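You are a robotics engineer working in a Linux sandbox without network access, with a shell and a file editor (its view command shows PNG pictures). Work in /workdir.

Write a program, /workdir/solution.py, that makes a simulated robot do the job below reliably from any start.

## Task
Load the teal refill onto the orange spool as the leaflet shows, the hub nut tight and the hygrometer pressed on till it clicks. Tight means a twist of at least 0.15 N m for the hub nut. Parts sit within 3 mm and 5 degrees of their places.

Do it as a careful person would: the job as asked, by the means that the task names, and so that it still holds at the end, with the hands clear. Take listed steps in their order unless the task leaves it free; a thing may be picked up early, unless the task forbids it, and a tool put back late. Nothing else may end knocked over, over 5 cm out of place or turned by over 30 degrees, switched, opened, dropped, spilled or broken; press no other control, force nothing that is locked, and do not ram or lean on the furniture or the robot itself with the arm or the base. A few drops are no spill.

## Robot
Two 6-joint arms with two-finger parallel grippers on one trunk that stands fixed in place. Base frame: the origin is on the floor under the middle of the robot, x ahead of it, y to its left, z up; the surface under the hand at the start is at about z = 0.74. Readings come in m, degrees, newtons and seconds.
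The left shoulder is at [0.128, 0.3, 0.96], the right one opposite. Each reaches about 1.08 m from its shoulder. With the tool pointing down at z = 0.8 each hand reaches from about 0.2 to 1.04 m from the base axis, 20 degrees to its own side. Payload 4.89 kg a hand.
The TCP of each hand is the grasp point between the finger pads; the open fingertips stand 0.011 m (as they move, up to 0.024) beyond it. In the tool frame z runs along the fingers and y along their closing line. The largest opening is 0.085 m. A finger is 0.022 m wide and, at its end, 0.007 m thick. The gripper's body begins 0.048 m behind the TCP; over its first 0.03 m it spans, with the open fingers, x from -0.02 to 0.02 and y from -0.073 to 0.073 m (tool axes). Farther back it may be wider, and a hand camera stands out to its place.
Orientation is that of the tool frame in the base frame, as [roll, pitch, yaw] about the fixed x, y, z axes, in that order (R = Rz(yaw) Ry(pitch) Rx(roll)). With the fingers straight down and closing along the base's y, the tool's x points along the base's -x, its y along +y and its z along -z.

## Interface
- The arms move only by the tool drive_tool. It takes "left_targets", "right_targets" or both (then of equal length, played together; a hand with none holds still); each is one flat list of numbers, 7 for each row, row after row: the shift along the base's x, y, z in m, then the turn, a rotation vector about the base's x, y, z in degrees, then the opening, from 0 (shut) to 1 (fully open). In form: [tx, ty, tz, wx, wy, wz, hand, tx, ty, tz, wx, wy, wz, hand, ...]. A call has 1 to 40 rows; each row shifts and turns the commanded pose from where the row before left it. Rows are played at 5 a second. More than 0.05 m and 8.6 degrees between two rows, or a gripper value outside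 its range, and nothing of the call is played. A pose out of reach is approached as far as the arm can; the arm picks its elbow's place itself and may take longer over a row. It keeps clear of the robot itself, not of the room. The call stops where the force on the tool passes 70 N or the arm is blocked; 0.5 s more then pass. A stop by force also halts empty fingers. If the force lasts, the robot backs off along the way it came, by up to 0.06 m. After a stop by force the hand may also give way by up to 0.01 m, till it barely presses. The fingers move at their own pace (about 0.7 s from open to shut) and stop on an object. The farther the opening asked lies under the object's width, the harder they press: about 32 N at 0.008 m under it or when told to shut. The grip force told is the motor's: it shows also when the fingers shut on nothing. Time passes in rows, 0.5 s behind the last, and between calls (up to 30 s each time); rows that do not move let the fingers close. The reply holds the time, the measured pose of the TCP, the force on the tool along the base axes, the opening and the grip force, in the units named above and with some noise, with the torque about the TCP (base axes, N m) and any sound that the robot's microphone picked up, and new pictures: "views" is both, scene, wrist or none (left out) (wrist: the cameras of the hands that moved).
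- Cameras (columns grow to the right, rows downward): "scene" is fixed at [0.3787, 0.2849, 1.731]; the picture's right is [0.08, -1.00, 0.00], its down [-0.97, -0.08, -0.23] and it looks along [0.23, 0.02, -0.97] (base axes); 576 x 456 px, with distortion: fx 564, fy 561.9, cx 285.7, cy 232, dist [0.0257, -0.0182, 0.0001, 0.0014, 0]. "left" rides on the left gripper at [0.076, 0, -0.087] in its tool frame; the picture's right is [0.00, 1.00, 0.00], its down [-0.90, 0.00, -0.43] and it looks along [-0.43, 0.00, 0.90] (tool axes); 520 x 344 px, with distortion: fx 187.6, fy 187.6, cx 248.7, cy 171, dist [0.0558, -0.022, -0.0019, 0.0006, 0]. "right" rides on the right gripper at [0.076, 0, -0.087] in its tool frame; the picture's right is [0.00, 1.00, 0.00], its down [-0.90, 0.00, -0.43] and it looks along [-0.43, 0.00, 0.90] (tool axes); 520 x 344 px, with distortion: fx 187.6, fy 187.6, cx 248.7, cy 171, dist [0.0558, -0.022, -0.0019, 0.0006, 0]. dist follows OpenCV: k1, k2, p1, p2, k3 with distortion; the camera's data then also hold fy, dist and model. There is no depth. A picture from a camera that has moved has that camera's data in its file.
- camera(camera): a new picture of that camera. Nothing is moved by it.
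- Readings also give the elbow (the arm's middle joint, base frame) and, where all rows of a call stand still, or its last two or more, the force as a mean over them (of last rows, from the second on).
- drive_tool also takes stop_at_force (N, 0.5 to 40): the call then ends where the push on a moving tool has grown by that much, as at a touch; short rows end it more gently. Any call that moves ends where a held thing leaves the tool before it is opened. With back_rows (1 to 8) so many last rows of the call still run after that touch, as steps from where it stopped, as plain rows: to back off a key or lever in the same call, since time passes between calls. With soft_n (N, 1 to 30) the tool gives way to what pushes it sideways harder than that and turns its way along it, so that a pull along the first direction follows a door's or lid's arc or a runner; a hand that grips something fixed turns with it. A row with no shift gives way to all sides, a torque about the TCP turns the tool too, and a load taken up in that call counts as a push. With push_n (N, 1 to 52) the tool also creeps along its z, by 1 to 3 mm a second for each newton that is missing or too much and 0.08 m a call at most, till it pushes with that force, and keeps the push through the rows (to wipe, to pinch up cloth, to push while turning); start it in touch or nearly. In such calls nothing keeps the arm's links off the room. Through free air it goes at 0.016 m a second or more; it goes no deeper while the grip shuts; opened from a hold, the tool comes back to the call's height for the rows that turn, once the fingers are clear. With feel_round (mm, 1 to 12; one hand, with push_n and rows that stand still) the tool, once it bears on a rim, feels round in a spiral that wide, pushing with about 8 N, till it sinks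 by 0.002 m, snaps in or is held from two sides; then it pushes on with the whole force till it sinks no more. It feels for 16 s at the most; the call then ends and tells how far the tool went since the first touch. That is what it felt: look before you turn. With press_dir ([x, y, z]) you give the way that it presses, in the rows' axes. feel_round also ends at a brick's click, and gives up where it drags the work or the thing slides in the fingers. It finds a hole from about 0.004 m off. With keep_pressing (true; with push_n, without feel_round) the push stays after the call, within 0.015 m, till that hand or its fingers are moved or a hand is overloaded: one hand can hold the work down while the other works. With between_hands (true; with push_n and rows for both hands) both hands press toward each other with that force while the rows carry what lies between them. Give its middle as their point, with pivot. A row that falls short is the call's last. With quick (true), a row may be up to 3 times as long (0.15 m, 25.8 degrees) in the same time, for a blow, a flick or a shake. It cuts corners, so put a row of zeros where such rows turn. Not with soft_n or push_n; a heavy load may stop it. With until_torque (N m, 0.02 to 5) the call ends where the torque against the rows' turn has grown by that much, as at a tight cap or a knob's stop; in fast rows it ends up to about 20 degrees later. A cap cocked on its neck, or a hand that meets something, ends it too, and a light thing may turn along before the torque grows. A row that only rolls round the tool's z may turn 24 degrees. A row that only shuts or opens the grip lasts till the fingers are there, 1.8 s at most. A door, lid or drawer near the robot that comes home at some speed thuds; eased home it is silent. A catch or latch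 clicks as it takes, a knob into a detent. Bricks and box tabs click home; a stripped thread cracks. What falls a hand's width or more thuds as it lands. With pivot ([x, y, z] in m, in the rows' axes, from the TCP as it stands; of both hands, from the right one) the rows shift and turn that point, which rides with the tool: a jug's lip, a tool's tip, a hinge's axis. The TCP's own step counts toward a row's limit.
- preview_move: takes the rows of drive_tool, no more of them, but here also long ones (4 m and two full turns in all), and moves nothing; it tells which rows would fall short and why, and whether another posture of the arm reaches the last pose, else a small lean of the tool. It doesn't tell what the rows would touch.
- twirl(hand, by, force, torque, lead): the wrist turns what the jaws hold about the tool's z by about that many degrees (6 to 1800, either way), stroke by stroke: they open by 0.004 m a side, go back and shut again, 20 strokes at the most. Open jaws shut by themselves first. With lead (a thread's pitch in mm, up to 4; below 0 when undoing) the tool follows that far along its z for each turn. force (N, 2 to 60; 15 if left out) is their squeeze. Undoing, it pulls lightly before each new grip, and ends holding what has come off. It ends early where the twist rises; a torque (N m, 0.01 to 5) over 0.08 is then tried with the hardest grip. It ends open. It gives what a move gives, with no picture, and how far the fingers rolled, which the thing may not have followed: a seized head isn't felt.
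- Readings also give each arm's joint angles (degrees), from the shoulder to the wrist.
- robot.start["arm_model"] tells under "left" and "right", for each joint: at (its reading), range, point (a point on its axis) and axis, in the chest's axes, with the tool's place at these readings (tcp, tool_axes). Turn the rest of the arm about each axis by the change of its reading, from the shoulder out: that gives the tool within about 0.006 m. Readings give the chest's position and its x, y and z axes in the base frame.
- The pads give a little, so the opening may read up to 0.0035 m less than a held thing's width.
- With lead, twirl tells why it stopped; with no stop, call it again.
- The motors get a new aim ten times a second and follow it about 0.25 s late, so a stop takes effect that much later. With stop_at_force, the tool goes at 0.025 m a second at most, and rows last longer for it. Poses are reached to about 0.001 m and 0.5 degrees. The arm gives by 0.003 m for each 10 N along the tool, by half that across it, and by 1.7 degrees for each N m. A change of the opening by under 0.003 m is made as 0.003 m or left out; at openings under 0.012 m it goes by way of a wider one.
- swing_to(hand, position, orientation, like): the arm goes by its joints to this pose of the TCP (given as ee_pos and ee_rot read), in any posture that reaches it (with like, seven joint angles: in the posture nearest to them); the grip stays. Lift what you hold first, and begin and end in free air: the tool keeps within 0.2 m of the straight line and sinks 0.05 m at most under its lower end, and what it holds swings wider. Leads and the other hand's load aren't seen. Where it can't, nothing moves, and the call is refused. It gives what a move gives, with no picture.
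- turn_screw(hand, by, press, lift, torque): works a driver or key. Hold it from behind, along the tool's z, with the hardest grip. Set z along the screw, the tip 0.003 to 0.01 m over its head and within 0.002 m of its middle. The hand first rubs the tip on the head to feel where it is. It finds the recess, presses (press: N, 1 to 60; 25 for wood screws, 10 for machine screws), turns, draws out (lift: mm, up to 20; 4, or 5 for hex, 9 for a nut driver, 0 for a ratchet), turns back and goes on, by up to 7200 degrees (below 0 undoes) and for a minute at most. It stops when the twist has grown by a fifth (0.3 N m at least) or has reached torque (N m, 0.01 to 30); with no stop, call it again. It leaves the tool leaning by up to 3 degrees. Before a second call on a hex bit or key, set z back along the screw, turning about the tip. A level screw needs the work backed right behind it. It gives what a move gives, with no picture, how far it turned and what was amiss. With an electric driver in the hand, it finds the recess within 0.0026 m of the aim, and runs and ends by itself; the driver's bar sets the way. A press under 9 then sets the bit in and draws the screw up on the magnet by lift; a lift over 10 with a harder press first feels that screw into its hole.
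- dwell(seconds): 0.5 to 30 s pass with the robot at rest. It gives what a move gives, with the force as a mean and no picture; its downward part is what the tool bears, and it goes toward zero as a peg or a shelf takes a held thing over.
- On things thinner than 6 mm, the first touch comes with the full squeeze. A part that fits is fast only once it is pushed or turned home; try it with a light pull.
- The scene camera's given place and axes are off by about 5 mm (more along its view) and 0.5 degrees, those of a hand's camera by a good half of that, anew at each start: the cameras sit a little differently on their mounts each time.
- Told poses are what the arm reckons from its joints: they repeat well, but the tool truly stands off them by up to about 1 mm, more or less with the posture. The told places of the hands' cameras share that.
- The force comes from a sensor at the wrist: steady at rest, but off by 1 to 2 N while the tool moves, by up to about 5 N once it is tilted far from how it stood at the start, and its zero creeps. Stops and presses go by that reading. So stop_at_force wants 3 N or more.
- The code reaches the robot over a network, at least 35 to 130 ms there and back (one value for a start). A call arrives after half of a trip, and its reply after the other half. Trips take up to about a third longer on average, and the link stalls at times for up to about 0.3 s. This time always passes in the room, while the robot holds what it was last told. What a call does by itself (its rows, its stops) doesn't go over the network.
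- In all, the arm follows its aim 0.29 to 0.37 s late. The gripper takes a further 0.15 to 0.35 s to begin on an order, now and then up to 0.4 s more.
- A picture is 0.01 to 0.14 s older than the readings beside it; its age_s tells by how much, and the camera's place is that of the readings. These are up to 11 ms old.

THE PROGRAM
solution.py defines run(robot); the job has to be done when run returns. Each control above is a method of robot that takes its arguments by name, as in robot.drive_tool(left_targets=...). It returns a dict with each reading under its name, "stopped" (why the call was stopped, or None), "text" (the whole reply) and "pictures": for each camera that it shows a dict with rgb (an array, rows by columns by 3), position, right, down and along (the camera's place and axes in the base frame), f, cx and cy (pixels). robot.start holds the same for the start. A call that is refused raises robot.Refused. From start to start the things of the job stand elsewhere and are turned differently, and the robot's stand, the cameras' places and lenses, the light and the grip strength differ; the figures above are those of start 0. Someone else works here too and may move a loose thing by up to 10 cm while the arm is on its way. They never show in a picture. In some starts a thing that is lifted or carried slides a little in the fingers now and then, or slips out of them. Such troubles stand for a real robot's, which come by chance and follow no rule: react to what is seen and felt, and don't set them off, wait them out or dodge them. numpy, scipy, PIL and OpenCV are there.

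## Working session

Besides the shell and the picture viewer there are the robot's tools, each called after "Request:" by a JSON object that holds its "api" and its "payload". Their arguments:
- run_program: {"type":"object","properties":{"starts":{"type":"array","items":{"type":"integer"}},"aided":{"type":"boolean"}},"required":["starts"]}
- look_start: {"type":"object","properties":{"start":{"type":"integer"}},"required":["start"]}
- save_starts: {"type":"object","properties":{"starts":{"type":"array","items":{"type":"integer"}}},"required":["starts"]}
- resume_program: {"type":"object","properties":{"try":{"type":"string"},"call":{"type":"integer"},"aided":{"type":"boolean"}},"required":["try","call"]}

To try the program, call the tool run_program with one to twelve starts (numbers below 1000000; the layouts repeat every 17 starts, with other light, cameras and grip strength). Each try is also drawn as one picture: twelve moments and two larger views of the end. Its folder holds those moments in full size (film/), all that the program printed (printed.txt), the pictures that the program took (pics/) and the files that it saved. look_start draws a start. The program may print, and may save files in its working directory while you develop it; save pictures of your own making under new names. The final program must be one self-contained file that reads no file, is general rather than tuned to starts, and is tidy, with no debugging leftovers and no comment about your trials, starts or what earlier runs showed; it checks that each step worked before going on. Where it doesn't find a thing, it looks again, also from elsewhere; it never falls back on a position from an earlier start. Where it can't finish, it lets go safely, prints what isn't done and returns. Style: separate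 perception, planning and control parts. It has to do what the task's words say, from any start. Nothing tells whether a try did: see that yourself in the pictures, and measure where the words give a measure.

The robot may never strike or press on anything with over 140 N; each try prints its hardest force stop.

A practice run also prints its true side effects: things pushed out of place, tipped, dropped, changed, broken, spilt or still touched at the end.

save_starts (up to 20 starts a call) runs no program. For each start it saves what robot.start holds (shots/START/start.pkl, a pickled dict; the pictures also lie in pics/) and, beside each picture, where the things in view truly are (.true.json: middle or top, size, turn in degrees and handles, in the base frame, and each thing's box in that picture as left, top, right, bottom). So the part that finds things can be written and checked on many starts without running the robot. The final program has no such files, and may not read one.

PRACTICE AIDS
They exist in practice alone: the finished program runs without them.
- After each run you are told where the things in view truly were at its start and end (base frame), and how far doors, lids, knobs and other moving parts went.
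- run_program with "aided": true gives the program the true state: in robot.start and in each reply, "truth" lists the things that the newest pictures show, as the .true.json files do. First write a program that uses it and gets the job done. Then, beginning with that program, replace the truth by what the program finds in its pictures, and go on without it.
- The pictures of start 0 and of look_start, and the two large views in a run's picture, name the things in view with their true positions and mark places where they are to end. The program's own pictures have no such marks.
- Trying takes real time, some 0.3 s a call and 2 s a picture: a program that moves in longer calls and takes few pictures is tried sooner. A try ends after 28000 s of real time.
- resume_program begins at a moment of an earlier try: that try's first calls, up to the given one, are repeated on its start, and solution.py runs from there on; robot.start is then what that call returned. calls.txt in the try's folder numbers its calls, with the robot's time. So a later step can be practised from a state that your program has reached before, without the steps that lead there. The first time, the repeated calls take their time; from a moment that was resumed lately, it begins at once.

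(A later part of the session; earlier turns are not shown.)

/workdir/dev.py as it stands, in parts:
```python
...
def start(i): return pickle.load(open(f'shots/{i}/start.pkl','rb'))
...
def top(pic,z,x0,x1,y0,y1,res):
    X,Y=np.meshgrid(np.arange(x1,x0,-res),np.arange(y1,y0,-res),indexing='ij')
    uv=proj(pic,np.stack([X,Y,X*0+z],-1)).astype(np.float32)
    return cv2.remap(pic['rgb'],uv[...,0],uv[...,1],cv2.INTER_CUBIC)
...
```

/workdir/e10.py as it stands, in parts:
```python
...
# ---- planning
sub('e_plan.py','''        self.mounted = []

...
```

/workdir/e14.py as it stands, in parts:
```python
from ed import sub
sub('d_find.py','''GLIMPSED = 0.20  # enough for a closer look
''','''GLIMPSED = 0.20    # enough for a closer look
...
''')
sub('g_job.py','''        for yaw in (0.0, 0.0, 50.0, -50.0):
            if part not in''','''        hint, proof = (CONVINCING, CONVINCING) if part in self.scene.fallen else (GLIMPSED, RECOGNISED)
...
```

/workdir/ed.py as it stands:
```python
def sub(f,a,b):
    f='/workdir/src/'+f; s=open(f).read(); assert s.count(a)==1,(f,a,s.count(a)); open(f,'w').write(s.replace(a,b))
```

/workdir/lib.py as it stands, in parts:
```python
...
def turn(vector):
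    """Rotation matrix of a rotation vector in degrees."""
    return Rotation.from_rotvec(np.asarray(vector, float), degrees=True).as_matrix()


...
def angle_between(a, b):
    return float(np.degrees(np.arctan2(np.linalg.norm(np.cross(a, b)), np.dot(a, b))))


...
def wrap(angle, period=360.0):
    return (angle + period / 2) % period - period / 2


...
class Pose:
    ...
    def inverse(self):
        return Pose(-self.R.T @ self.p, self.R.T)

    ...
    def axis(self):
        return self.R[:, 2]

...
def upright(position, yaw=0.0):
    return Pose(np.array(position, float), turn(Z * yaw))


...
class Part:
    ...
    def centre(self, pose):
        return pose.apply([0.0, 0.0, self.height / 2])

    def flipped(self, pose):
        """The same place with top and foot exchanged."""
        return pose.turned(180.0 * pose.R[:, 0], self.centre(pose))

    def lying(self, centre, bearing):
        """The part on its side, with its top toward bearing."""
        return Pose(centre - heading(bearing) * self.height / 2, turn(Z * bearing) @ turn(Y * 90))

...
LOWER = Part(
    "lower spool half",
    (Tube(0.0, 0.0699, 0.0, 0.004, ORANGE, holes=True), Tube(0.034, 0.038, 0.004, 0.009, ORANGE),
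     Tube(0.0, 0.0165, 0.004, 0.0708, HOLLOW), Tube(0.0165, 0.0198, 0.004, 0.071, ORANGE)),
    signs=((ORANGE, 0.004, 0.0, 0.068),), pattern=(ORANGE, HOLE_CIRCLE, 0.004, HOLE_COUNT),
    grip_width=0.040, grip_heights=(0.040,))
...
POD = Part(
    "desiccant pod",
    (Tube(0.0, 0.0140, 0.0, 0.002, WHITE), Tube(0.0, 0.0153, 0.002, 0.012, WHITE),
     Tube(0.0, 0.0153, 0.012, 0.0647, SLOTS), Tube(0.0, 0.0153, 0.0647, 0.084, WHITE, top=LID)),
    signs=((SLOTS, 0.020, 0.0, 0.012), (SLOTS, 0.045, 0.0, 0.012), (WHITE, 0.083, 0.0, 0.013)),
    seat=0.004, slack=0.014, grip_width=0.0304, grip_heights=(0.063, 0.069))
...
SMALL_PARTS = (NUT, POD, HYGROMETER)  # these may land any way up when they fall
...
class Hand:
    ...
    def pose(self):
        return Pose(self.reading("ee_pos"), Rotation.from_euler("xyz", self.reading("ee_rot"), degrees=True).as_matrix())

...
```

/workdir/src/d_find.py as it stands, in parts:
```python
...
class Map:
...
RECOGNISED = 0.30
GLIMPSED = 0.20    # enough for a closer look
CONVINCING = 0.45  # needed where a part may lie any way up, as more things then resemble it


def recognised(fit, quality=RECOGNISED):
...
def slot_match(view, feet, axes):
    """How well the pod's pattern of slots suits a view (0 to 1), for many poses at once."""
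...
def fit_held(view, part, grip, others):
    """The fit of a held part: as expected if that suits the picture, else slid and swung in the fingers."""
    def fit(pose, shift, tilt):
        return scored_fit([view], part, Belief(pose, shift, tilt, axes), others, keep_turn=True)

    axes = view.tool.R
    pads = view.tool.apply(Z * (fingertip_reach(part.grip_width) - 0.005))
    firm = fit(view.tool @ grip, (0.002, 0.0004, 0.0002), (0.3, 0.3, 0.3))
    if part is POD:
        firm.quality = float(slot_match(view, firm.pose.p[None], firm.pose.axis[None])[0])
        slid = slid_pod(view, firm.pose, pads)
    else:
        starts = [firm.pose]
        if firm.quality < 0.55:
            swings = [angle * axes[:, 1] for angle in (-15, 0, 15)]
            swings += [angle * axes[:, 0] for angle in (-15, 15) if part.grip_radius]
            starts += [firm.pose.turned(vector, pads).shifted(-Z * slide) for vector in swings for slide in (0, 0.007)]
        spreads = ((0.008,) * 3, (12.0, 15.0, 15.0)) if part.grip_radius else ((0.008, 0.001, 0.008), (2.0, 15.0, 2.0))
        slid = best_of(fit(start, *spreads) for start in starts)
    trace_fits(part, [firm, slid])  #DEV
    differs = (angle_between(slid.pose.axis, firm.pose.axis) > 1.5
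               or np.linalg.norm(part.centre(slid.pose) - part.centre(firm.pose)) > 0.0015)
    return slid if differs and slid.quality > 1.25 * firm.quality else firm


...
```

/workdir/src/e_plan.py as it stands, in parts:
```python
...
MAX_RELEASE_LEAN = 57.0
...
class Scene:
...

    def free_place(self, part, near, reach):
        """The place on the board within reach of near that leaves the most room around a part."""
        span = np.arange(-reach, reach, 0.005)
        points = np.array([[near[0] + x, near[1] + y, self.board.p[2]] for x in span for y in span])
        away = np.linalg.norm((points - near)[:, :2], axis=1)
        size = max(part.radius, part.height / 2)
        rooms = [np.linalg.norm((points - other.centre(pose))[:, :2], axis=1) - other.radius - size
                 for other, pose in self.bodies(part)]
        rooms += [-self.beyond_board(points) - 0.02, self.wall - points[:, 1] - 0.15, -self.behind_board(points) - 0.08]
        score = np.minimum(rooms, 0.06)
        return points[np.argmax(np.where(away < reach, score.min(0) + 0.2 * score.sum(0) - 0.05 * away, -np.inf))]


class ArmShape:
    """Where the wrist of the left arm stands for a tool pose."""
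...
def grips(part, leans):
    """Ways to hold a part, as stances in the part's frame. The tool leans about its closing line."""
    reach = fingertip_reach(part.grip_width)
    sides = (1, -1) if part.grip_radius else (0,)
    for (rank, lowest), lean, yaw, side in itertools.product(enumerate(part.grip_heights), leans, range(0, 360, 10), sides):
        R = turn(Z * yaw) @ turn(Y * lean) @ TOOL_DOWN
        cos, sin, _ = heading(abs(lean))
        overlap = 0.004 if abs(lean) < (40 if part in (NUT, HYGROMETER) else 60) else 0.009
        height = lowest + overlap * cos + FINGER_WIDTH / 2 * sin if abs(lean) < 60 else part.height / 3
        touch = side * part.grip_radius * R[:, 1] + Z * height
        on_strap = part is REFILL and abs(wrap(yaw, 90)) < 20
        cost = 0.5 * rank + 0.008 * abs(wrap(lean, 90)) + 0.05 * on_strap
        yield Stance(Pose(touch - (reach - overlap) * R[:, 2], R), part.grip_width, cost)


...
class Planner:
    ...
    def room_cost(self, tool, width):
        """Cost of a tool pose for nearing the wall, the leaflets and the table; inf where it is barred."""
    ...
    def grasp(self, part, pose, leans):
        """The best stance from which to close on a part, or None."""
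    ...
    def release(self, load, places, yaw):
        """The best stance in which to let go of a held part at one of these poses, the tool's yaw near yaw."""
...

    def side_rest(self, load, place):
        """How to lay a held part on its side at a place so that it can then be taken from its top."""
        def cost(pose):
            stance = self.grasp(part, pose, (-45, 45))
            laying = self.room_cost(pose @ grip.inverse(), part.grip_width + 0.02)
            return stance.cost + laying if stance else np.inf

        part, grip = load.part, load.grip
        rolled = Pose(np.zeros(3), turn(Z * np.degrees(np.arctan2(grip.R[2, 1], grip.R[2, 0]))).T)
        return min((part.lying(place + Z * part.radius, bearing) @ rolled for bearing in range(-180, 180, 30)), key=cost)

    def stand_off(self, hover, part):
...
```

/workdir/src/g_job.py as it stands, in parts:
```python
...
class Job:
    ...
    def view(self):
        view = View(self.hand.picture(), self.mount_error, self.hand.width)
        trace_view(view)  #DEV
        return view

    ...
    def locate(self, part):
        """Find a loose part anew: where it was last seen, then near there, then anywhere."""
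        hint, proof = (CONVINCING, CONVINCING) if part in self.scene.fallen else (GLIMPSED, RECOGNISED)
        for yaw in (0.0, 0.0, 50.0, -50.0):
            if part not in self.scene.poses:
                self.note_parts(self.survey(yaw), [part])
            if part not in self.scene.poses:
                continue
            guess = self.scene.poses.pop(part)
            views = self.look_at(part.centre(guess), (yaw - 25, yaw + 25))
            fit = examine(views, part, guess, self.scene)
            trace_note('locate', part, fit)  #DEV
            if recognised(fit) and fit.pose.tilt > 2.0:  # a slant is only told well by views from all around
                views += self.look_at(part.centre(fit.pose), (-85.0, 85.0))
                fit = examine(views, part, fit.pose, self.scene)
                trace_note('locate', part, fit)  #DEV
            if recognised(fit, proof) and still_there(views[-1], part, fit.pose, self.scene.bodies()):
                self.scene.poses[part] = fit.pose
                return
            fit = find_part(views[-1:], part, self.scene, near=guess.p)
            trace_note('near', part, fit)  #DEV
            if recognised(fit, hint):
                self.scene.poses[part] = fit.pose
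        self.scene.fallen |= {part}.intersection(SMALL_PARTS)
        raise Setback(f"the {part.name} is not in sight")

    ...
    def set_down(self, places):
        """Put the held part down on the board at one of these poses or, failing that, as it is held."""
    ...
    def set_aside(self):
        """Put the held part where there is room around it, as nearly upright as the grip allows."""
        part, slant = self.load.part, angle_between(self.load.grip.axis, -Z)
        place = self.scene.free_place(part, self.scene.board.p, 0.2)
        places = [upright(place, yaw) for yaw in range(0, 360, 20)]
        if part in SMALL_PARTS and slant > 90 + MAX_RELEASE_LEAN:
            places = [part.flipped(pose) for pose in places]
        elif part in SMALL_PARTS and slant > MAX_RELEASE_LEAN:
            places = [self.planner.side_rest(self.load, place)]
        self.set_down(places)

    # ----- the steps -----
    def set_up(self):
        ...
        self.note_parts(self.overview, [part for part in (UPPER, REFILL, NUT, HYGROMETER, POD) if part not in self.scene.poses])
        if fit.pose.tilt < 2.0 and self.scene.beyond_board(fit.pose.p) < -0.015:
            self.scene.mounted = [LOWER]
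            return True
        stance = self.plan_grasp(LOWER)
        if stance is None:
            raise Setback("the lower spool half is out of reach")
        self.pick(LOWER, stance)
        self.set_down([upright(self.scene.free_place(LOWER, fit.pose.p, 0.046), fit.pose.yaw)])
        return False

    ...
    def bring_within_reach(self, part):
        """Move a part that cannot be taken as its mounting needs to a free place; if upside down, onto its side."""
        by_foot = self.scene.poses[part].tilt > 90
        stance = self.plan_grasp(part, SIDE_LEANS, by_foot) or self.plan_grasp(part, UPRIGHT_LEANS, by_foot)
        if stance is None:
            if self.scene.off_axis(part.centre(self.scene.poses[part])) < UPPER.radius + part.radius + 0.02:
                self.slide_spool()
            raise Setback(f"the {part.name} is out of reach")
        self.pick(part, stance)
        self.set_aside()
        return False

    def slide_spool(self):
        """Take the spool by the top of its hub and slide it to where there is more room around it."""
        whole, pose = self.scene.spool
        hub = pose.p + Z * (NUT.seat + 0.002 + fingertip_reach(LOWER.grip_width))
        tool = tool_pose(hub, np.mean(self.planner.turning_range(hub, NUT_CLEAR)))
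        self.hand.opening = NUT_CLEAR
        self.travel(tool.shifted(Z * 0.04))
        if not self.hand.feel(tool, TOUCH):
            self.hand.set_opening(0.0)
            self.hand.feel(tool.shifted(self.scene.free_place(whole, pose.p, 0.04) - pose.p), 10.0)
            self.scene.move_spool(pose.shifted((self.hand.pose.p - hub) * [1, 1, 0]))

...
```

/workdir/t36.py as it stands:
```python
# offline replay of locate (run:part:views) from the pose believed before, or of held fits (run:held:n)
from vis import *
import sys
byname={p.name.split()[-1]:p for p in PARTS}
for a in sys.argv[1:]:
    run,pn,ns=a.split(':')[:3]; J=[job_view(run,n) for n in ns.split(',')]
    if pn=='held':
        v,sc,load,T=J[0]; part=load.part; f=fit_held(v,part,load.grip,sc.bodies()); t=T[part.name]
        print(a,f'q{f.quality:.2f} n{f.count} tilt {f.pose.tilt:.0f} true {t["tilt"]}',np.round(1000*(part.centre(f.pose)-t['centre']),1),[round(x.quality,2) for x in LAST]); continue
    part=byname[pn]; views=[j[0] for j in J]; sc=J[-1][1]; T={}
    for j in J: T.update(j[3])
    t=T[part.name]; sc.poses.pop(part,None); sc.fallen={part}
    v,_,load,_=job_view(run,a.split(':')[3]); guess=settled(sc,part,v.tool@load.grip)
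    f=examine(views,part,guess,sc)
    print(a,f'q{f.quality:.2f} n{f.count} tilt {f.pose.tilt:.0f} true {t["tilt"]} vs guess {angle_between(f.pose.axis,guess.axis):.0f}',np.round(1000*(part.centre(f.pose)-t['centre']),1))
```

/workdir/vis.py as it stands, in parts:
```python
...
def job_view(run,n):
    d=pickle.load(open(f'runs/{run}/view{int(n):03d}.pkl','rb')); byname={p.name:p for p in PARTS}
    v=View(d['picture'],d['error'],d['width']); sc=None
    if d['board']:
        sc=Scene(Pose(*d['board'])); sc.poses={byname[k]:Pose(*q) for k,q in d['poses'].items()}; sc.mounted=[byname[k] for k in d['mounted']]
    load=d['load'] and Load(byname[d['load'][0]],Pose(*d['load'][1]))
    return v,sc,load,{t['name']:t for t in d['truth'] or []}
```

View /workdir/v/x.png

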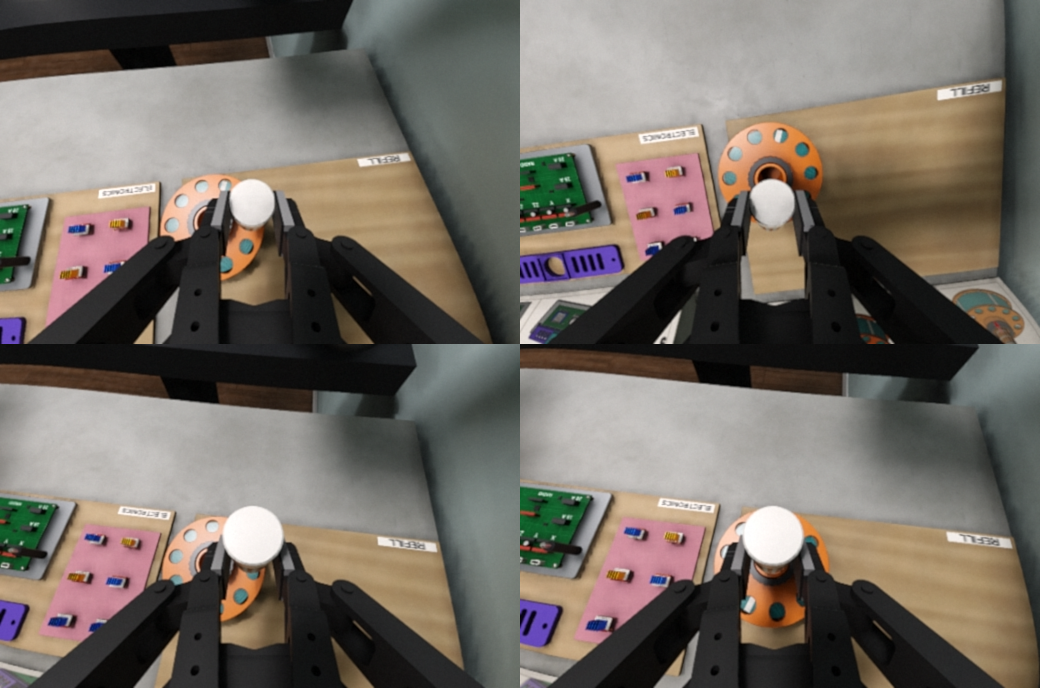

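```bash
cd /workdir && grep -h "held desiccant pod" runs/01[6-9]_*/trace.txt runs/02[0-3]_*/trace.txt | python -c "
import sys,re,numpy as np
rows=[]
for l in sys.stdin:
    m=re.search(r'firm/slid ([\d.]+)/([\d.]+)',l)
    if not m: continue
    f,s=float(m[1]),float(m[2]); e=re.search(r'ERR \[(.*?)\]',l)
    rows.append((f,s))
    if s>1.25*f or f<0.5: print(f,s,re.search(r'vs exp.*?\] [\d.]+',l)[0],e and e[0])
print(len(rows),np.percentile([max(r) for r in rows],[0,5,50]))
" | head -30; cat > e15.py <<'E'
from ed import sub
sub('d_find.py','''    if part is POD:
        firm.quality = float(slot_match(view, firm.pose.p[None], firm.pose.axis[None])[0])
''','''    if part is POD and angle_between(firm.pose.axis, view.camera.p - part.centre(firm.pose)) > END_ON:
        firm.quality = float(slot_match(view, firm.pose.p[None], firm.pose.axis[None])[0])
''')
sub('d_find.py','''CONVINCING = 0.45  # needed where a part may lie any way up, as more things then resemble it
''','''CONVINCING = 0.45  # needed where a part may lie any way up, as more things then resemble it
END_ON = 18.0      # seen from within this angle of its axis, the pod hides its slots
''')
sub('e_plan.py','''        cost = 0.5 * rank + 0.008 * abs(wrap(lean, 90)) + 0.05 * on_strap
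''','''        end_on = part is POD and 20 < lean < 60  # the camera would see only the cap
        cost = 0.5 * rank + 0.008 * abs(wrap(lean, 90)) + 0.05 * on_strap + 0.4 * end_on
''')
sub('e_plan.py','''    def free_place(self, part, near, reach):
        """The place on the board within reach of near that leaves the most room around a part."""
''','''    def free_places(self, part, near, reach):
        """Places on the board within reach of near that leave room around a part, the roomiest first."""
''')
sub('e_plan.py','''        score = np.minimum(rooms, 0.06)
        return points[np.argmax(np.where(away < reach, score.min(0) + 0.2 * score.sum(0) - 0.05 * away, -np.inf))]
''','''        rooms = np.minimum(rooms, 0.06)
        score = np.where(away < reach, rooms.min(0) + 0.2 * rooms.sum(0) - 0.05 * away, -np.inf)
        places = []
        while len(places) < 4 and score.max() > -np.inf:
            places.append(points[score.argmax()])
            score[(np.linalg.norm(points - places[-1], axis=1) < 0.05) | (rooms.min(0) < 0.015)] = -np.inf
        return places
''')
sub('e_plan.py','''    def side_rest(self, load, place):
        """How to lay a held part on its side at a place so that it can then be taken from its top."""
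        def cost(pose):
            stance = self.grasp(part, pose, (-45, 45))
            laying = self.room_cost(pose @ grip.inverse(), part.grip_width + 0.02)
            return stance.cost + laying if stance else np.inf

        part, grip = load.part, load.grip
        rolled = Pose(np.zeros(3), turn(Z * np.degrees(np.arctan2(grip.R[2, 1], grip.R[2, 0]))).T)
        return min((part.lying(place + Z * part.radius, bearing) @ rolled for bearing in range(-180, 180, 30)), key=cost)
''','''    def side_rest(self, load, places):
        """How to lay a held part on its side at one of these places, best so that it can then be taken by its top."""
        def cost(pose):
            laying = self.release(load, [pose], 0.0)
            taking = laying and self.grasp(part, pose, (-45, 45))
            return laying.cost + min(taking.cost if taking else np.inf, 2.0) if laying else np.inf

        part, grip = load.part, load.grip
        rolled = Pose(np.zeros(3), turn(Z * np.degrees(np.arctan2(grip.R[2, 1], grip.R[2, 0]))).T)
        return min((part.lying(place + Z * part.radius, bearing) @ rolled
                    for place in places for bearing in range(-180, 180, 20)), key=cost)
''')
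sub('g_job.py','''        place = self.scene.free_place(part, self.scene.board.p, 0.2)
        places = [upright(place, yaw) for yaw in range(0, 360, 20)]
        if part in SMALL_PARTS and slant > 90 + MAX_RELEASE_LEAN:
            places = [part.flipped(pose) for pose in places]
        elif part in SMALL_PARTS and slant > MAX_RELEASE_LEAN:
            places = [self.planner.side_rest(self.load, place)]
        self.set_down(places)
''','''        places = self.scene.free_places(part, self.scene.board.p, 0.2)
        poses = [upright(places[0], yaw) for yaw in range(0, 360, 20)]
        if part in SMALL_PARTS and slant > 90 + MAX_RELEASE_LEAN:
            poses = [part.flipped(pose) for pose in poses]
        elif part in SMALL_PARTS and slant > MAX_RELEASE_LEAN:
            poses = [self.planner.side_rest(self.load, places)]
        self.set_down(poses)
''')
sub('g_job.py','self.scene.free_place(LOWER, fit.pose.p, 0.046)','self.scene.free_places(LOWER, fit.pose.p, 0.046)[0]')
sub('g_job.py','self.scene.free_place(whole, pose.p, 0.04)','self.scene.free_places(whole, pose.p, 0.04)[0]')
sub('g_job.py','self.scene.poses[part].tilt > 90\n','self.scene.poses[part].tilt > 100\n')
sub('g_job.py','''        hint, proof = (CONVINCING, CONVINCING) if part in self.scene.fallen else (GLIMPSED, RECOGNISED)
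        for yaw in (0.0, 0.0, 50.0, -50.0):
''','''        hint, least = (CONVINCING, CONVINCING) if part in self.scene.fallen else (GLIMPSED, RECOGNISED)
        for yaw, proof in ((0.0, CONVINCING), (0.0, CONVINCING), (50.0, least), (-50.0, least)):
''')
E
python e15.py && ./build.sh && python t36.py 024_start68:held:{53,70,47,64} && cat > t39.py <<'E'
from vis import *
import sys,time
st=pickle.load(open(glob.glob('shots/*/start.pkl')[0],'rb'))
for a in sys.argv[1:]:
    v,sc,load,T=job_view(*a.split(':')); P=Planner(sc,ArmShape(st)); part=load.part; t0=time.time()
    places=sc.free_places(part,sc.board.p,0.2); pose=P.side_rest(load,places); s=P.grasp(part,pose,(-45,45)); r=P.release(load,[pose],0)
    print(a,np.round(np.array(places)[:,:2],2).tolist(),part.centre(pose).round(3),'bearing',round(np.degrees(np.arctan2(pose.axis[1],pose.axis[0]))),'lay',r and round(r.cost,2),'take',s and (round(s.cost,2),'cam up' if s.tool.R[2,0]>0 else 'cam down'),f'{time.time()-t0:.0f}s')
E
python t39.py 024_start64:82 024_start68:47 024_start68:64 023_start60:82 023_start68:112
```

```text
0.32 0.66 vs exp [ 5.3 -0.1 -3.1] 1.4 ERR [ 4.  -0.5 -4.4]
0.33 0.7 vs exp [-7.5  0.7  4.4] 2.9 ERR [-3.6  0.1  0.1]
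0.32 0.41 vs exp [-1.2  0.3 -2.8] 0.5 ERR [-1.8  1.   1.7]
0.47 0.47 vs exp [ 0.  0. -0.] 0.0 ERR [-1.4  1.   2. ]
0.42 0.6 vs exp [-1.3  2.1  3.4] 1.4 ERR [-0.5  1.1  1.8]
0.0 0.0 vs exp [0. 0. 0.] 0.0 ERR [-0.6  1.6  1.6]
0.48 0.57 vs exp [-1.1  0.2 -1.1] 0.1 ERR [ 1.1  0.2 -0.3]
0.45 0.47 vs exp [-0.5  0.2 -0.1] 0.0 ERR [ 0.7  0.4 -0.2]
0.45 0.47 vs exp [0.  0.2 0. ] 0.1 ERR [-1.5 -0.1  0. ]
0.43 0.47 vs exp [-0.4  0.   0. ] 0.1 ERR [-0.7  1.2  0.9]
0.44 0.47 vs exp [ 0.1 -0.   0. ] 0.1 ERR [-0.4  0.1  0.5]
0.2 0.39 vs exp [ 2.9 -1.4 -1.3] 2.3 ERR [  5.8  -1.  -11. ]
0.3 0.4 vs exp [ -9.2   0.1 -14.3] 23.6 ERR [ -3.1  -0.1 -25.3]
0.2 0.46 vs exp [10.2 -0.1  8. ] 15.8 ERR [ 17.7   0.2 -16.3]
0.24 0.35 vs exp [ 8.  -0.1 11.7] 18.8 ERR [20.7 -0.4 -8.3]
0.18 0.36 vs exp [-10.3   2.8 -13.9] 18.8 ERR [  5.3   2.  -28.3]
0.2 0.29 vs exp [ 8.4 -3.7 14.4] 19.9 ERR [ 24.2  -4.8 -10.8]
0.2 0.39 vs exp [ -8.2   0.5 -18.1] 17.6 ERR [  9.7  -0.9 -36. ]
0.2 0.28 vs exp [-0.7 -0.5  3. ] 0.8 ERR [ 20.5  -3.3 -28.4]
0.11 0.35 vs exp [-2.1 -0.1 -0.5] 10.0 ERR [ 20.2   0.4 -28.5]
0.25 0.29 vs exp [ 0.1 -0.   0. ] 0.0 ERR [ 24.5   0.3 -24.5]
0.3 0.44 vs exp [ 2.1  1.  15.6] 18.6 ERR [27.8  2.1 -9.9]
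0.27 0.35 vs exp [ -6.8  -0.8 -16.5] 20.4 ERR [ 16.3   0.3 -33.5]
0.25 0.38 vs exp [ 2.6  0.7 18.5] 24.3 ERR [29.   4.5 -8.1]
0.23 0.37 vs exp [-10.7  -1.  -14.6] 24.1 ERR [ 13.    2.7 -33.7]
0.18 0.28 vs exp [ 8.9  1.1 17.2] 27.4 ERR [34.2  7.3 -8.3]
0.22 0.41 vs exp [-15.8  -1.2 -11.9] 27.7 ERR [ 10.4   2.  -35. ]
0.15 0.31 vs exp [ 1.3 -2.8  7.6] 11.3 ERR [ 26.8  -2.8 -18.8]
0.16 0.3 vs exp [-3.8  1.4 -4.4] 11.5 ERR [ 19.1   2.  -27.6]
0.13 0.28 vs exp [1.5 0.1 5.7] 11.0 ERR [ 26.2   2.3 -17.7]
024_start68:held:53 q0.67 n36 tilt 0 true 0 [-0.8  0.4  1.1] [0.67, 0.75]
024_start68:held:70 q0.67 n36 tilt 0 true 1 [-1.4  0.6  1.4] [0.67, 0.74]
024_start68:held:47 q0.87 n137 tilt 90 true 90 [-1.2  0.9  0.4] [0.87, 0.88]
024_start68:held:64 q0.73 n137 tilt 90 true 90 [-0.4 -0.2  0.2] [0.73, 0.82]
024_start64:82 [[0.64, 0.37], [0.59, 0.38], [0.54, 0.38], [0.66, 0.32]] [0.589 0.379 0.768] bearing 0 lay 0.03 take (np.float64(0.82), 'cam up') 2s
024_start68:47 [[0.66, 0.37], [0.61, 0.38], [0.56, 0.39], [0.69, 0.33]] [0.614 0.383 0.764] bearing -180 lay 0.08 take (np.float64(0.94), 'cam down') 3s
024_start68:64 [[0.66, 0.37], [0.61, 0.38], [0.56, 0.39], [0.69, 0.33]] [0.564 0.388 0.764] bearing -140 lay 0.08 take (np.float64(0.68), 'cam up') 9s
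023_start60:82 [[0.6, 0.47], [0.55, 0.47], [0.5, 0.48], [0.62, 0.42]] [0.545 0.471 0.768] bearing 0 lay 0.0 take (np.float64(0.54), 'cam up') 2s
023_start68:112 [[0.65, 0.37], [0.6, 0.37], [0.68, 0.32], [0.56, 0.39]] [0.654 0.368 0.768] bearing -180 lay 0.0 take (np.float64(0.54), 'cam down') 3s
```

```bash
cd /workdir && cat build.sh && wc -l src/*.py && cat src/a_geometry.py src/b_view.py
```

```text
#!/bin/bash
cd /workdir; cat src/*.py > lib.py
if [ "$1" = final ]; then grep -v '#DEV' lib.py > solution.py; elif [ -n "$1" ]; then cat lib.py $1 > solution.py; else cp lib.py solution.py; fi
  289 src/a_geometry.py
  142 src/b_view.py
  234 src/c_fit.py
  348 src/d_find.py
  342 src/e_plan.py
  105 src/f_control.py
  477 src/g_job.py
   33 src/z_dev.py
 1970 total
"""Load the filament refill onto the two-part spool, as its leaflet shows.

Order of work: refill onto the lower half, upper half on top, hub nut screwed
tight, desiccant pod into the hub, hygrometer clicked onto the pod.

The file has five parts: geometry and part models, perception, planning,
control, and the job itself. Units are metres, degrees, newtons and seconds.
"""
import copy
import functools
import itertools
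import re
from dataclasses import dataclass, field, replace

import cv2
import numpy as np
from scipy import ndimage
from scipy.spatial.transform import Rotation

# =============================================================================
# Geometry and part models
# =============================================================================

X, Y, Z = np.eye(3)
TOOL_DOWN = np.diag([-1.0, 1.0, -1.0])
TABLE_Z = 0.74
BOARD_SIZE = np.array([0.30, 0.41])
BOARD_THICKNESS = 0.009
MAX_OPENING = 0.085
FINGER_WIDTH = 0.022


def unit(v):
    v = np.asarray(v, float)
    return v / np.maximum(np.linalg.norm(v, axis=-1, keepdims=True), 1e-12)


def turn(vector):
    """Rotation matrix of a rotation vector in degrees."""
    return Rotation.from_rotvec(np.asarray(vector, float), degrees=True).as_matrix()


def turn_vector(matrix):
    return Rotation.from_matrix(matrix).as_rotvec(degrees=True)


def angle_between(a, b):
    return float(np.degrees(np.arctan2(np.linalg.norm(np.cross(a, b)), np.dot(a, b))))


def swing(a, b):
    """Rotation vector of the shortest turn that takes direction a to b."""
    axis = np.cross(a, b)
    if np.linalg.norm(axis) < 1e-9:
        axis = np.cross(a, X if abs(a[0]) < 0.9 else Y)
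    return unit(axis) * angle_between(a, b)


def wrap(angle, period=360.0):
    return (angle + period / 2) % period - period / 2


def heading(angle):
    """Level unit vectors at these angles from the x axis."""
    a = np.radians(angle)
    return np.stack([np.cos(a), np.sin(a), np.zeros_like(a)], -1)


@dataclass
class Pose:
    p: np.ndarray
    R: np.ndarray = field(default_factory=lambda: np.eye(3))

    def __matmul__(self, other):
        return Pose(self.p + self.R @ other.p, self.R @ other.R)

    def inverse(self):
        return Pose(-self.R.T @ self.p, self.R.T)

    def apply(self, points):
        return np.asarray(points) @ self.R.T + self.p

    def shifted(self, shift):
        return Pose(self.p + shift, self.R)

    def turned(self, vector, about=None):
        about = self.p if about is None else about
        R = turn(vector)
        return Pose(about + R @ (self.p - about), R @ self.R)

    @property
    def axis(self):
        return self.R[:, 2]

    @property
    def tilt(self):
        return angle_between(self.axis, Z)

    @property
    def yaw(self):
        x = turn(swing(self.axis, Z)) @ self.R[:, 0]
        return float(np.degrees(np.arctan2(x[1], x[0])))


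def upright(position, yaw=0.0):
    return Pose(np.array(position, float), turn(Z * yaw))


AIR, ORANGE, HOLLOW, TEAL, CARD, BLACK, WHITE, LID, SLOTS, DISPLAY, MIRROR, RECESS, WOOD = range(13)

HOLE_COUNT = 10
HOLE_CIRCLE = 0.0552
HOLE_RADIUS = 0.0093
SLOT_COUNT = 16
SLOT_RADIUS = 0.0155
SLOT_ROWS = 0.0174 + 0.014 * np.arange(4)
DISPLAY_BOX = (-0.0125, 0.0125, -0.0071, 0.0071)


@dataclass(frozen=True)
class Tube:
    """A piece of a round part: radii and heights in the part's own frame."""
    inner: float
    outer: float
    low: float
    high: float
    material: int
    holes: bool = False
    top: int = AIR
    foot: int = AIR


@dataclass(frozen=True, eq=False)
class Part:
    """A round part; its frame lies in the middle of its foot, z along its axis."""
    name: str
    tubes: tuple
    signs: tuple              # level rings by which it is spotted: material, height, inner and outer radius
    pattern: tuple = ()       # gaps that show its turn: material, radius, height, number around the axis
    seat: float = 0.0         # height of its foot on the finished spool
    slack: float = 0.0025     # how far above that it may come to rest while it is held
    grip_width: float = 0.0
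    grip_heights: tuple = ()  # how low the fingertips go on it, the best first
    grip_radius: float = 0.0  # middle of the wall, where it is too wide to be spanned
    members: tuple = ()

    @property
    def radius(self):
        return max(t.outer for t in self.tubes)

    @property
    def height(self):
        return max(t.high for t in self.tubes)

    def centre(self, pose):
        return pose.apply([0.0, 0.0, self.height / 2])

    def flipped(self, pose):
        """The same place with top and foot exchanged."""
        return pose.turned(180.0 * pose.R[:, 0], self.centre(pose))

    def lying(self, centre, bearing):
        """The part on its side, with its top toward bearing."""
        return Pose(centre - heading(bearing) * self.height / 2, turn(Z * bearing) @ turn(Y * 90))

    def rims(self, pose):
        """Points on the outer edges of all tubes."""
        circle = heading(np.arange(0, 360, 15))
        return pose.apply(np.concatenate([t.outer * circle + Z * z for t in self.tubes for z in (t.low, t.high)]))

    def lowest(self, pose):
        """Height of the part's lowest point."""
        return float(self.rims(pose)[:, 2].min())

    def core(self, pose):
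        """Points well inside the part's thickest tube."""
        tube = max(self.tubes, key=lambda t: (t.outer ** 2 - t.inner ** 2) * (t.high - t.low))
        circle = (tube.inner + tube.outer) / 2 * heading(np.arange(0, 360, 15))
        return pose.apply(circle + Z * (tube.low + tube.high) / 2)

    def distances(self, pose, points):
        """How far points are from the part; zero inside it."""
        local = (points - pose.p) @ pose.R
        radius, height = np.hypot(local[:, 0], local[:, 1]), local[:, 2]
        return np.min([np.hypot(np.maximum(np.maximum(t.inner - radius, radius - t.outer), 0),
                                np.maximum(np.maximum(t.low - height, height - t.high), 0)) for t in self.tubes], 0)


LOWER = Part(
    "lower spool half",
    (Tube(0.0, 0.0699, 0.0, 0.004, ORANGE, holes=True), Tube(0.034, 0.038, 0.004, 0.009, ORANGE),
     Tube(0.0, 0.0165, 0.004, 0.0708, HOLLOW), Tube(0.0165, 0.0198, 0.004, 0.071, ORANGE)),
    signs=((ORANGE, 0.004, 0.0, 0.068),), pattern=(ORANGE, HOLE_CIRCLE, 0.004, HOLE_COUNT),
    grip_width=0.040, grip_heights=(0.040,))
REFILL = Part(
    "filament refill",
    (Tube(0.0429, 0.0623, 0.0003, 0.0395, TEAL), Tube(0.0402, 0.0429, 0.0, 0.0395, CARD)),
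    signs=((TEAL, 0.039, 0.043, 0.061),), pattern=(TEAL, 0.052, 0.0395, 4),
    seat=0.004, slack=0.0035, grip_width=0.0232, grip_heights=(0.0235, 0.0270, 0.0297), grip_radius=0.0510)
UPPER = Part(
    "upper spool half",
    (Tube(0.034, 0.038, 0.0, 0.006, ORANGE), Tube(0.0205, 0.0700, 0.006, 0.0087, ORANGE, holes=True),
     Tube(0.0205, 0.027, 0.0087, 0.021, ORANGE)),
    signs=((ORANGE, 0.008, 0.022, 0.068),), pattern=(ORANGE, HOLE_CIRCLE, 0.008, HOLE_COUNT),
    seat=0.039, grip_width=0.054, grip_heights=(0.0102,))
NUT = Part(
    "hub nut",
    (Tube(0.0209, 0.0276, 0.0002, 0.0118, BLACK),),
    signs=((BLACK, 0.008, 0.019, 0.028),),
    seat=0.060, slack=0.0108, grip_width=0.0553, grip_heights=(0.002, 0.005))
POD = Part(
    "desiccant pod",
    (Tube(0.0, 0.0140, 0.0, 0.002, WHITE), Tube(0.0, 0.0153, 0.002, 0.012, WHITE),
     Tube(0.0, 0.0153, 0.012, 0.0647, SLOTS), Tube(0.0, 0.0153, 0.0647, 0.084, WHITE, top=LID)),
    signs=((SLOTS, 0.020, 0.0, 0.012), (SLOTS, 0.045, 0.0, 0.012), (WHITE, 0.083, 0.0, 0.013)),
    seat=0.004, slack=0.014, grip_width=0.0304, grip_heights=(0.063, 0.069))
HYGROMETER = Part(
    "hygrometer",
    (Tube(0.0, 0.0194, 0.0003, 0.0142, BLACK, foot=RECESS), Tube(0.0, 0.0184, 0.0142, 0.0157, BLACK, top=DISPLAY)),
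    signs=((BLACK, 0.014, 0.011, 0.019), (DISPLAY, 0.015, 0.0, 0.008)), pattern=(BLACK, 0.010, 0.0157, 2),
    seat=0.082, slack=0.0032, grip_width=0.0389, grip_heights=(0.0025, 0.006))
PARTS = (LOWER, REFILL, UPPER, NUT, POD, HYGROMETER)
SMALL_PARTS = (NUT, POD, HYGROMETER)  # these may land any way up when they fall


@functools.lru_cache(maxsize=None)
def assembly(members):
    """The spool with these parts on their seats, as one part. Its turn is that of the upper half."""
    if len(members) == 1:
        return members[0]
    tubes = tuple(replace(t, low=t.low + part.seat, high=t.high + part.seat, holes=t.holes and part is UPPER)
                  for part in members for t in part.tubes)
    top = UPPER if UPPER in members else REFILL
    material, height, _, outer = top.signs[0]
    pattern = (ORANGE, HOLE_CIRCLE, top.seat + height, HOLE_COUNT) if top is UPPER else ()
    return Part("spool", tubes, ((material, top.seat + height, 0.043, outer),), pattern, members=members)


CAMERA_MOUNT = Pose(np.array([0.0764, 0.0, -0.0873]), turn(Y * -25.49) @ turn(Z * 90.0))


def fingertip_reach(width):
    """How far the fingertips stand beyond the TCP at this opening."""
    return float(np.sqrt(0.05715 ** 2 - (width / 2 - 0.005) ** 2) - 0.0322)


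@functools.lru_cache(maxsize=None)
def _gripper_blocks(millimetres):
    def block(half_x, outline, spacing):
        corners = np.array(outline + outline[:1])
        rim = np.concatenate([np.linspace(a, b, int(np.linalg.norm(b - a) / spacing) + 1, endpoint=False)
                              for a, b in zip(corners, corners[1:])])
        return np.concatenate([np.c_[np.full(len(rim), x), rim] for x in np.linspace(-half_x, half_x, 5)])

    face, tip = millimetres / 2000, fingertip_reach(millimetres / 1000)
    finger = [(face, tip), (face + 0.007, tip), (face + 0.015, tip - 0.038), (face, tip - 0.038)]
    knuckle = [(face, tip - 0.036), (face + 0.016, tip - 0.036), (face + 0.031, tip - 0.047),
               (face + 0.031, tip - 0.056), (face, tip - 0.052)]
    linkage = [(face + 0.001, tip - 0.041), (face + 0.031, tip - 0.050), (0.068, -0.088),
               (0.030, -0.100), (0.004, -0.086)]
    body = [(-0.044, -0.066), (0.044, -0.066), (0.044, -0.150), (-0.044, -0.150)]
    left = [block(0.011, finger, 0.004), block(0.014, knuckle, 0.004), block(0.020, linkage, 0.01)]
    return [*left, *(points * [1, -1, 1] for points in left), block(0.038, body, 0.01)]


def gripper_blocks(width):
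    """The gripper as convex blocks, each given by points on its surface in the tool frame."""
    return _gripper_blocks(int(round(np.clip(width, 0.0, MAX_OPENING) * 1000)))


def tool_pose(position, yaw=0.0, lean=np.zeros(3)):
    """The tool pointing down, turned about the vertical by yaw, then leant by a rotation vector."""
    return Pose(np.array(position, float), turn(lean) @ turn(Z * yaw) @ TOOL_DOWN)


def tool_angles(tool):
    """Yaw and lean of a tool pose, as tool_pose takes them."""
    return Pose(tool.p, tool.R @ TOOL_DOWN).yaw, swing(Z, -tool.axis)


def tool_path(start, goal, step, turn_step=8.0):
    """Poses after start up to goal. The yaw never passes 180 degrees, where the wrist's range ends."""
    (yaw0, lean0), (yaw1, lean1) = tool_angles(start), tool_angles(goal)
    angle = abs(yaw1 - yaw0) + np.linalg.norm(lean1 - lean0)
    count = max(1, int(np.ceil(max(np.linalg.norm(goal.p - start.p) / step, angle / turn_step))))
    return [tool_pose(start.p + s * (goal.p - start.p), yaw0 + s * (yaw1 - yaw0), lean0 + s * (lean1 - lean0))
            for s in np.arange(1, count + 1) / count]


# =============================================================================
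# Perception: pictures
# =============================================================================

def ramp(value, low, high):
    return np.clip((value - low) / (high - low), 0.0, 1.0)


def likeness(material, rgb):
    """How well white-balanced colours (board brightness about 150) suit a material, 0 to 1."""
    log = np.log(np.maximum(rgb, 0.0) + 8.0)
    red, yellow = log[..., 0] - log[..., 1], log[..., 1] - log[..., 2]
    bright = rgb.max(-1)
    if material == ORANGE:
        glaring = ramp(red - 0.5 * yellow, 0.06, 0.14) * ramp(bright, 150.0, 185.0)
        return np.maximum(ramp(red, 0.24, 0.42), glaring) * ramp(yellow, -0.05, 0.10)
    if material == HOLLOW:
        return ramp(-bright, -150.0, -100.0) * ramp(red - 0.3 * yellow, 0.0, 0.15)
    if material == SLOTS:
        return ramp(bright, 40.0, 80.0) * ramp(red, -0.12, -0.04)
    if material == TEAL:
        return ramp(-red, 0.12, 0.40)
    if material == CARD:
        return ramp(red, -0.15, 0.10)
    if material in (BLACK, RECESS):
        warm = np.maximum(log[..., 0] - log[..., 2], 0.0)
        return ramp(-bright * (1 + 2 * warm), -120.0, -65.0)
    if material == DISPLAY:
        return ramp(bright, 45.0, 80.0) * ramp(-red, -0.14, -0.06)
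    if material == WOOD:
        return (ramp(red, 0.04, 0.10) * ramp(-red, -0.36, -0.26) * ramp(yellow, 0.10, 0.18)
                * ramp(bright, 25.0, 45.0))
    return ramp(bright, 40.0, 80.0) * ramp(-np.abs(red + yellow), -0.34, -0.18)


def plausibility(material, rgb):
    """As likeness, but allowing for grey glare on black parts and for shade on the display."""
    suits = likeness(material, rgb)
    if material == BLACK:
        return np.maximum(suits, 0.55 * likeness(WHITE, rgb))
    return np.maximum(suits, 0.8 * likeness(DISPLAY, 1.7 * rgb)) if material == DISPLAY else suits


class View:
    """One picture with its camera. A hand camera's view also knows the tool and its fingers."""

    def __init__(self, picture, mount_error=None, finger_width=None):
        axes = np.array([picture["right"], picture["down"], picture["along"]], float).T
        self.told = Pose(np.array(picture["position"], float), Rotation.from_matrix(axes).as_matrix())
        self.correct(np.zeros(6) if mount_error is None else mount_error)
        self.focal = np.array([picture["f"], picture.get("fy", picture["f"])], float)
        self.middle = np.array([picture["cx"], picture["cy"]], float)
        self.distortion = np.array(picture.get("dist", np.zeros(5)), float)
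        self.rgb = self._balanced(np.asarray(picture["rgb"], np.float32)[..., :3])
        self.covered = np.zeros(self.rgb.shape[:2], np.float32)
        self.tool = None
        if finger_width is not None:
            self.tool = self.told @ CAMERA_MOUNT.inverse()
            self._cover([self.tool.apply(points) for points in gripper_blocks(finger_width)],
                        2 if mount_error is not None else 6)

    def correct(self, mount_error):
        self.camera = self.told @ Pose(mount_error[:3], turn(mount_error[3:]))

    @staticmethod
    def _balanced(rgb):
        sample = cv2.blur(rgb, (5, 5))[::4, ::4].reshape(-1, 3)
        sample = sample[sample.min(1) > 40]
        log = np.log(sample + 8.0)
        grey = sample[log.max(1) - log.min(1) < 0.2]
        if len(grey) < 200:
            return rgb
        cast = np.median(grey / grey.mean(1, keepdims=True), 0)
        level = np.clip(185.0 / np.percentile(sample.max(1), 90), 0.7, 1.5)
        return (rgb * (level / cast)).astype(np.float32)

    def _cover(self, blocks, margin):
        mask = np.zeros_like(self.covered)
        for points in blocks:
            pixels = self.project(points)
            pixels = pixels[np.isfinite(pixels).all(1)]
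            if len(pixels) > 2:
                cv2.fillConvexPoly(mask, cv2.convexHull(np.round(pixels).astype(np.int32)), 1.0)
        self.covered = np.maximum(self.covered, cv2.dilate(mask, np.ones((2 * margin + 1,) * 2, np.uint8)))

    def behind(self, part, pose):
        """This view without the region that a held part hides."""
        view = copy.copy(self)
        view._cover([part.rims(pose)], 3)
        return view

    def project(self, points):
        """Pixels of base-frame points; NaN for points far outside the field of view."""
        local = (np.asarray(points) - self.camera.p) @ self.camera.R
        depth = np.where(local[..., 2] > 0.005, local[..., 2], np.nan)
        x, y = local[..., 0] / depth, local[..., 1] / depth
        k1, k2, p1, p2, k3 = self.distortion
        r2 = x * x + y * y
        r2 = np.where(r2 < 3.2, r2, np.nan)
        radial = 1 + r2 * (k1 + r2 * (k2 + r2 * k3))
        bent = np.stack([x * radial + 2 * p1 * x * y + p2 * (r2 + 2 * x * x),
                         y * radial + p1 * (r2 + 2 * y * y) + 2 * p2 * x * y], -1)
        return bent * self.focal + self.middle

    def pixel_size(self, point):
        return float(np.linalg.norm(point - self.camera.p) / self.focal[0])

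    @staticmethod
    def _lookup(image, pixels, outside):
        grid = np.nan_to_num(pixels, nan=-9.0).astype(np.float32)
        return cv2.remap(image, grid[..., 0], grid[..., 1], cv2.INTER_LINEAR,
                         borderMode=cv2.BORDER_CONSTANT, borderValue=outside)

    def colour_at(self, pixels):
        """Colours at a two-dimensional array of pixels."""
        return self._lookup(self.rgb, pixels, (0.0, 0.0, 0.0))

    def _slots(self):
        """Where thin orange marks alternate with white, as on the pod."""
        rgb = cv2.GaussianBlur(self.rgb, (0, 0), 0.6)
        warmth = (rgb[..., 0] - rgb[..., 2]) / (rgb[..., 0] + rgb[..., 2] + 16)
        window = np.ones((9, 9), np.uint8)
        marks = cv2.morphologyEx(np.maximum(warmth, 0), cv2.MORPH_TOPHAT, window) * (rgb[..., 1] > rgb[..., 2])
        gaps = cv2.morphologyEx(warmth, cv2.MORPH_BLACKHAT, window) * (warmth < 0.25)
        lit = rgb.max(-1) > 45
        marks, gaps = (cv2.GaussianBlur(np.minimum(a, 0.2) * lit, (0, 0), 2.5) for a in (marks, gaps))
        mixed = cv2.GaussianBlur(self.rgb, (0, 0), 2.0)
        red, yellow = np.moveaxis(-np.diff(np.log(mixed + 8.0)), -1, 0)
        salmon = ramp(red, 0.03, 0.09) * ramp(-red, -0.50, -0.38) * ramp(red - 0.7 * yellow, -0.02, 0.03)
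        bleached = ramp(mixed.min(-1), 130.0, 160.0)
        strength = ramp(np.sqrt(marks * gaps), 0.008, 0.028) * ramp(mixed.max(-1), 55.0, 85.0)
        return (np.maximum(salmon, bleached) * strength).astype(np.float32)

    def material_at(self, material, pixels, judge=likeness):
        return self._lookup(self._slots, pixels, 0.0) if material == SLOTS else judge(material, self.colour_at(pixels))

    def shows(self, pixels):
        """Whether pixels lie in the picture and clear of the gripper."""
        return self._lookup(self.covered, pixels, 1.0) < 0.01
```

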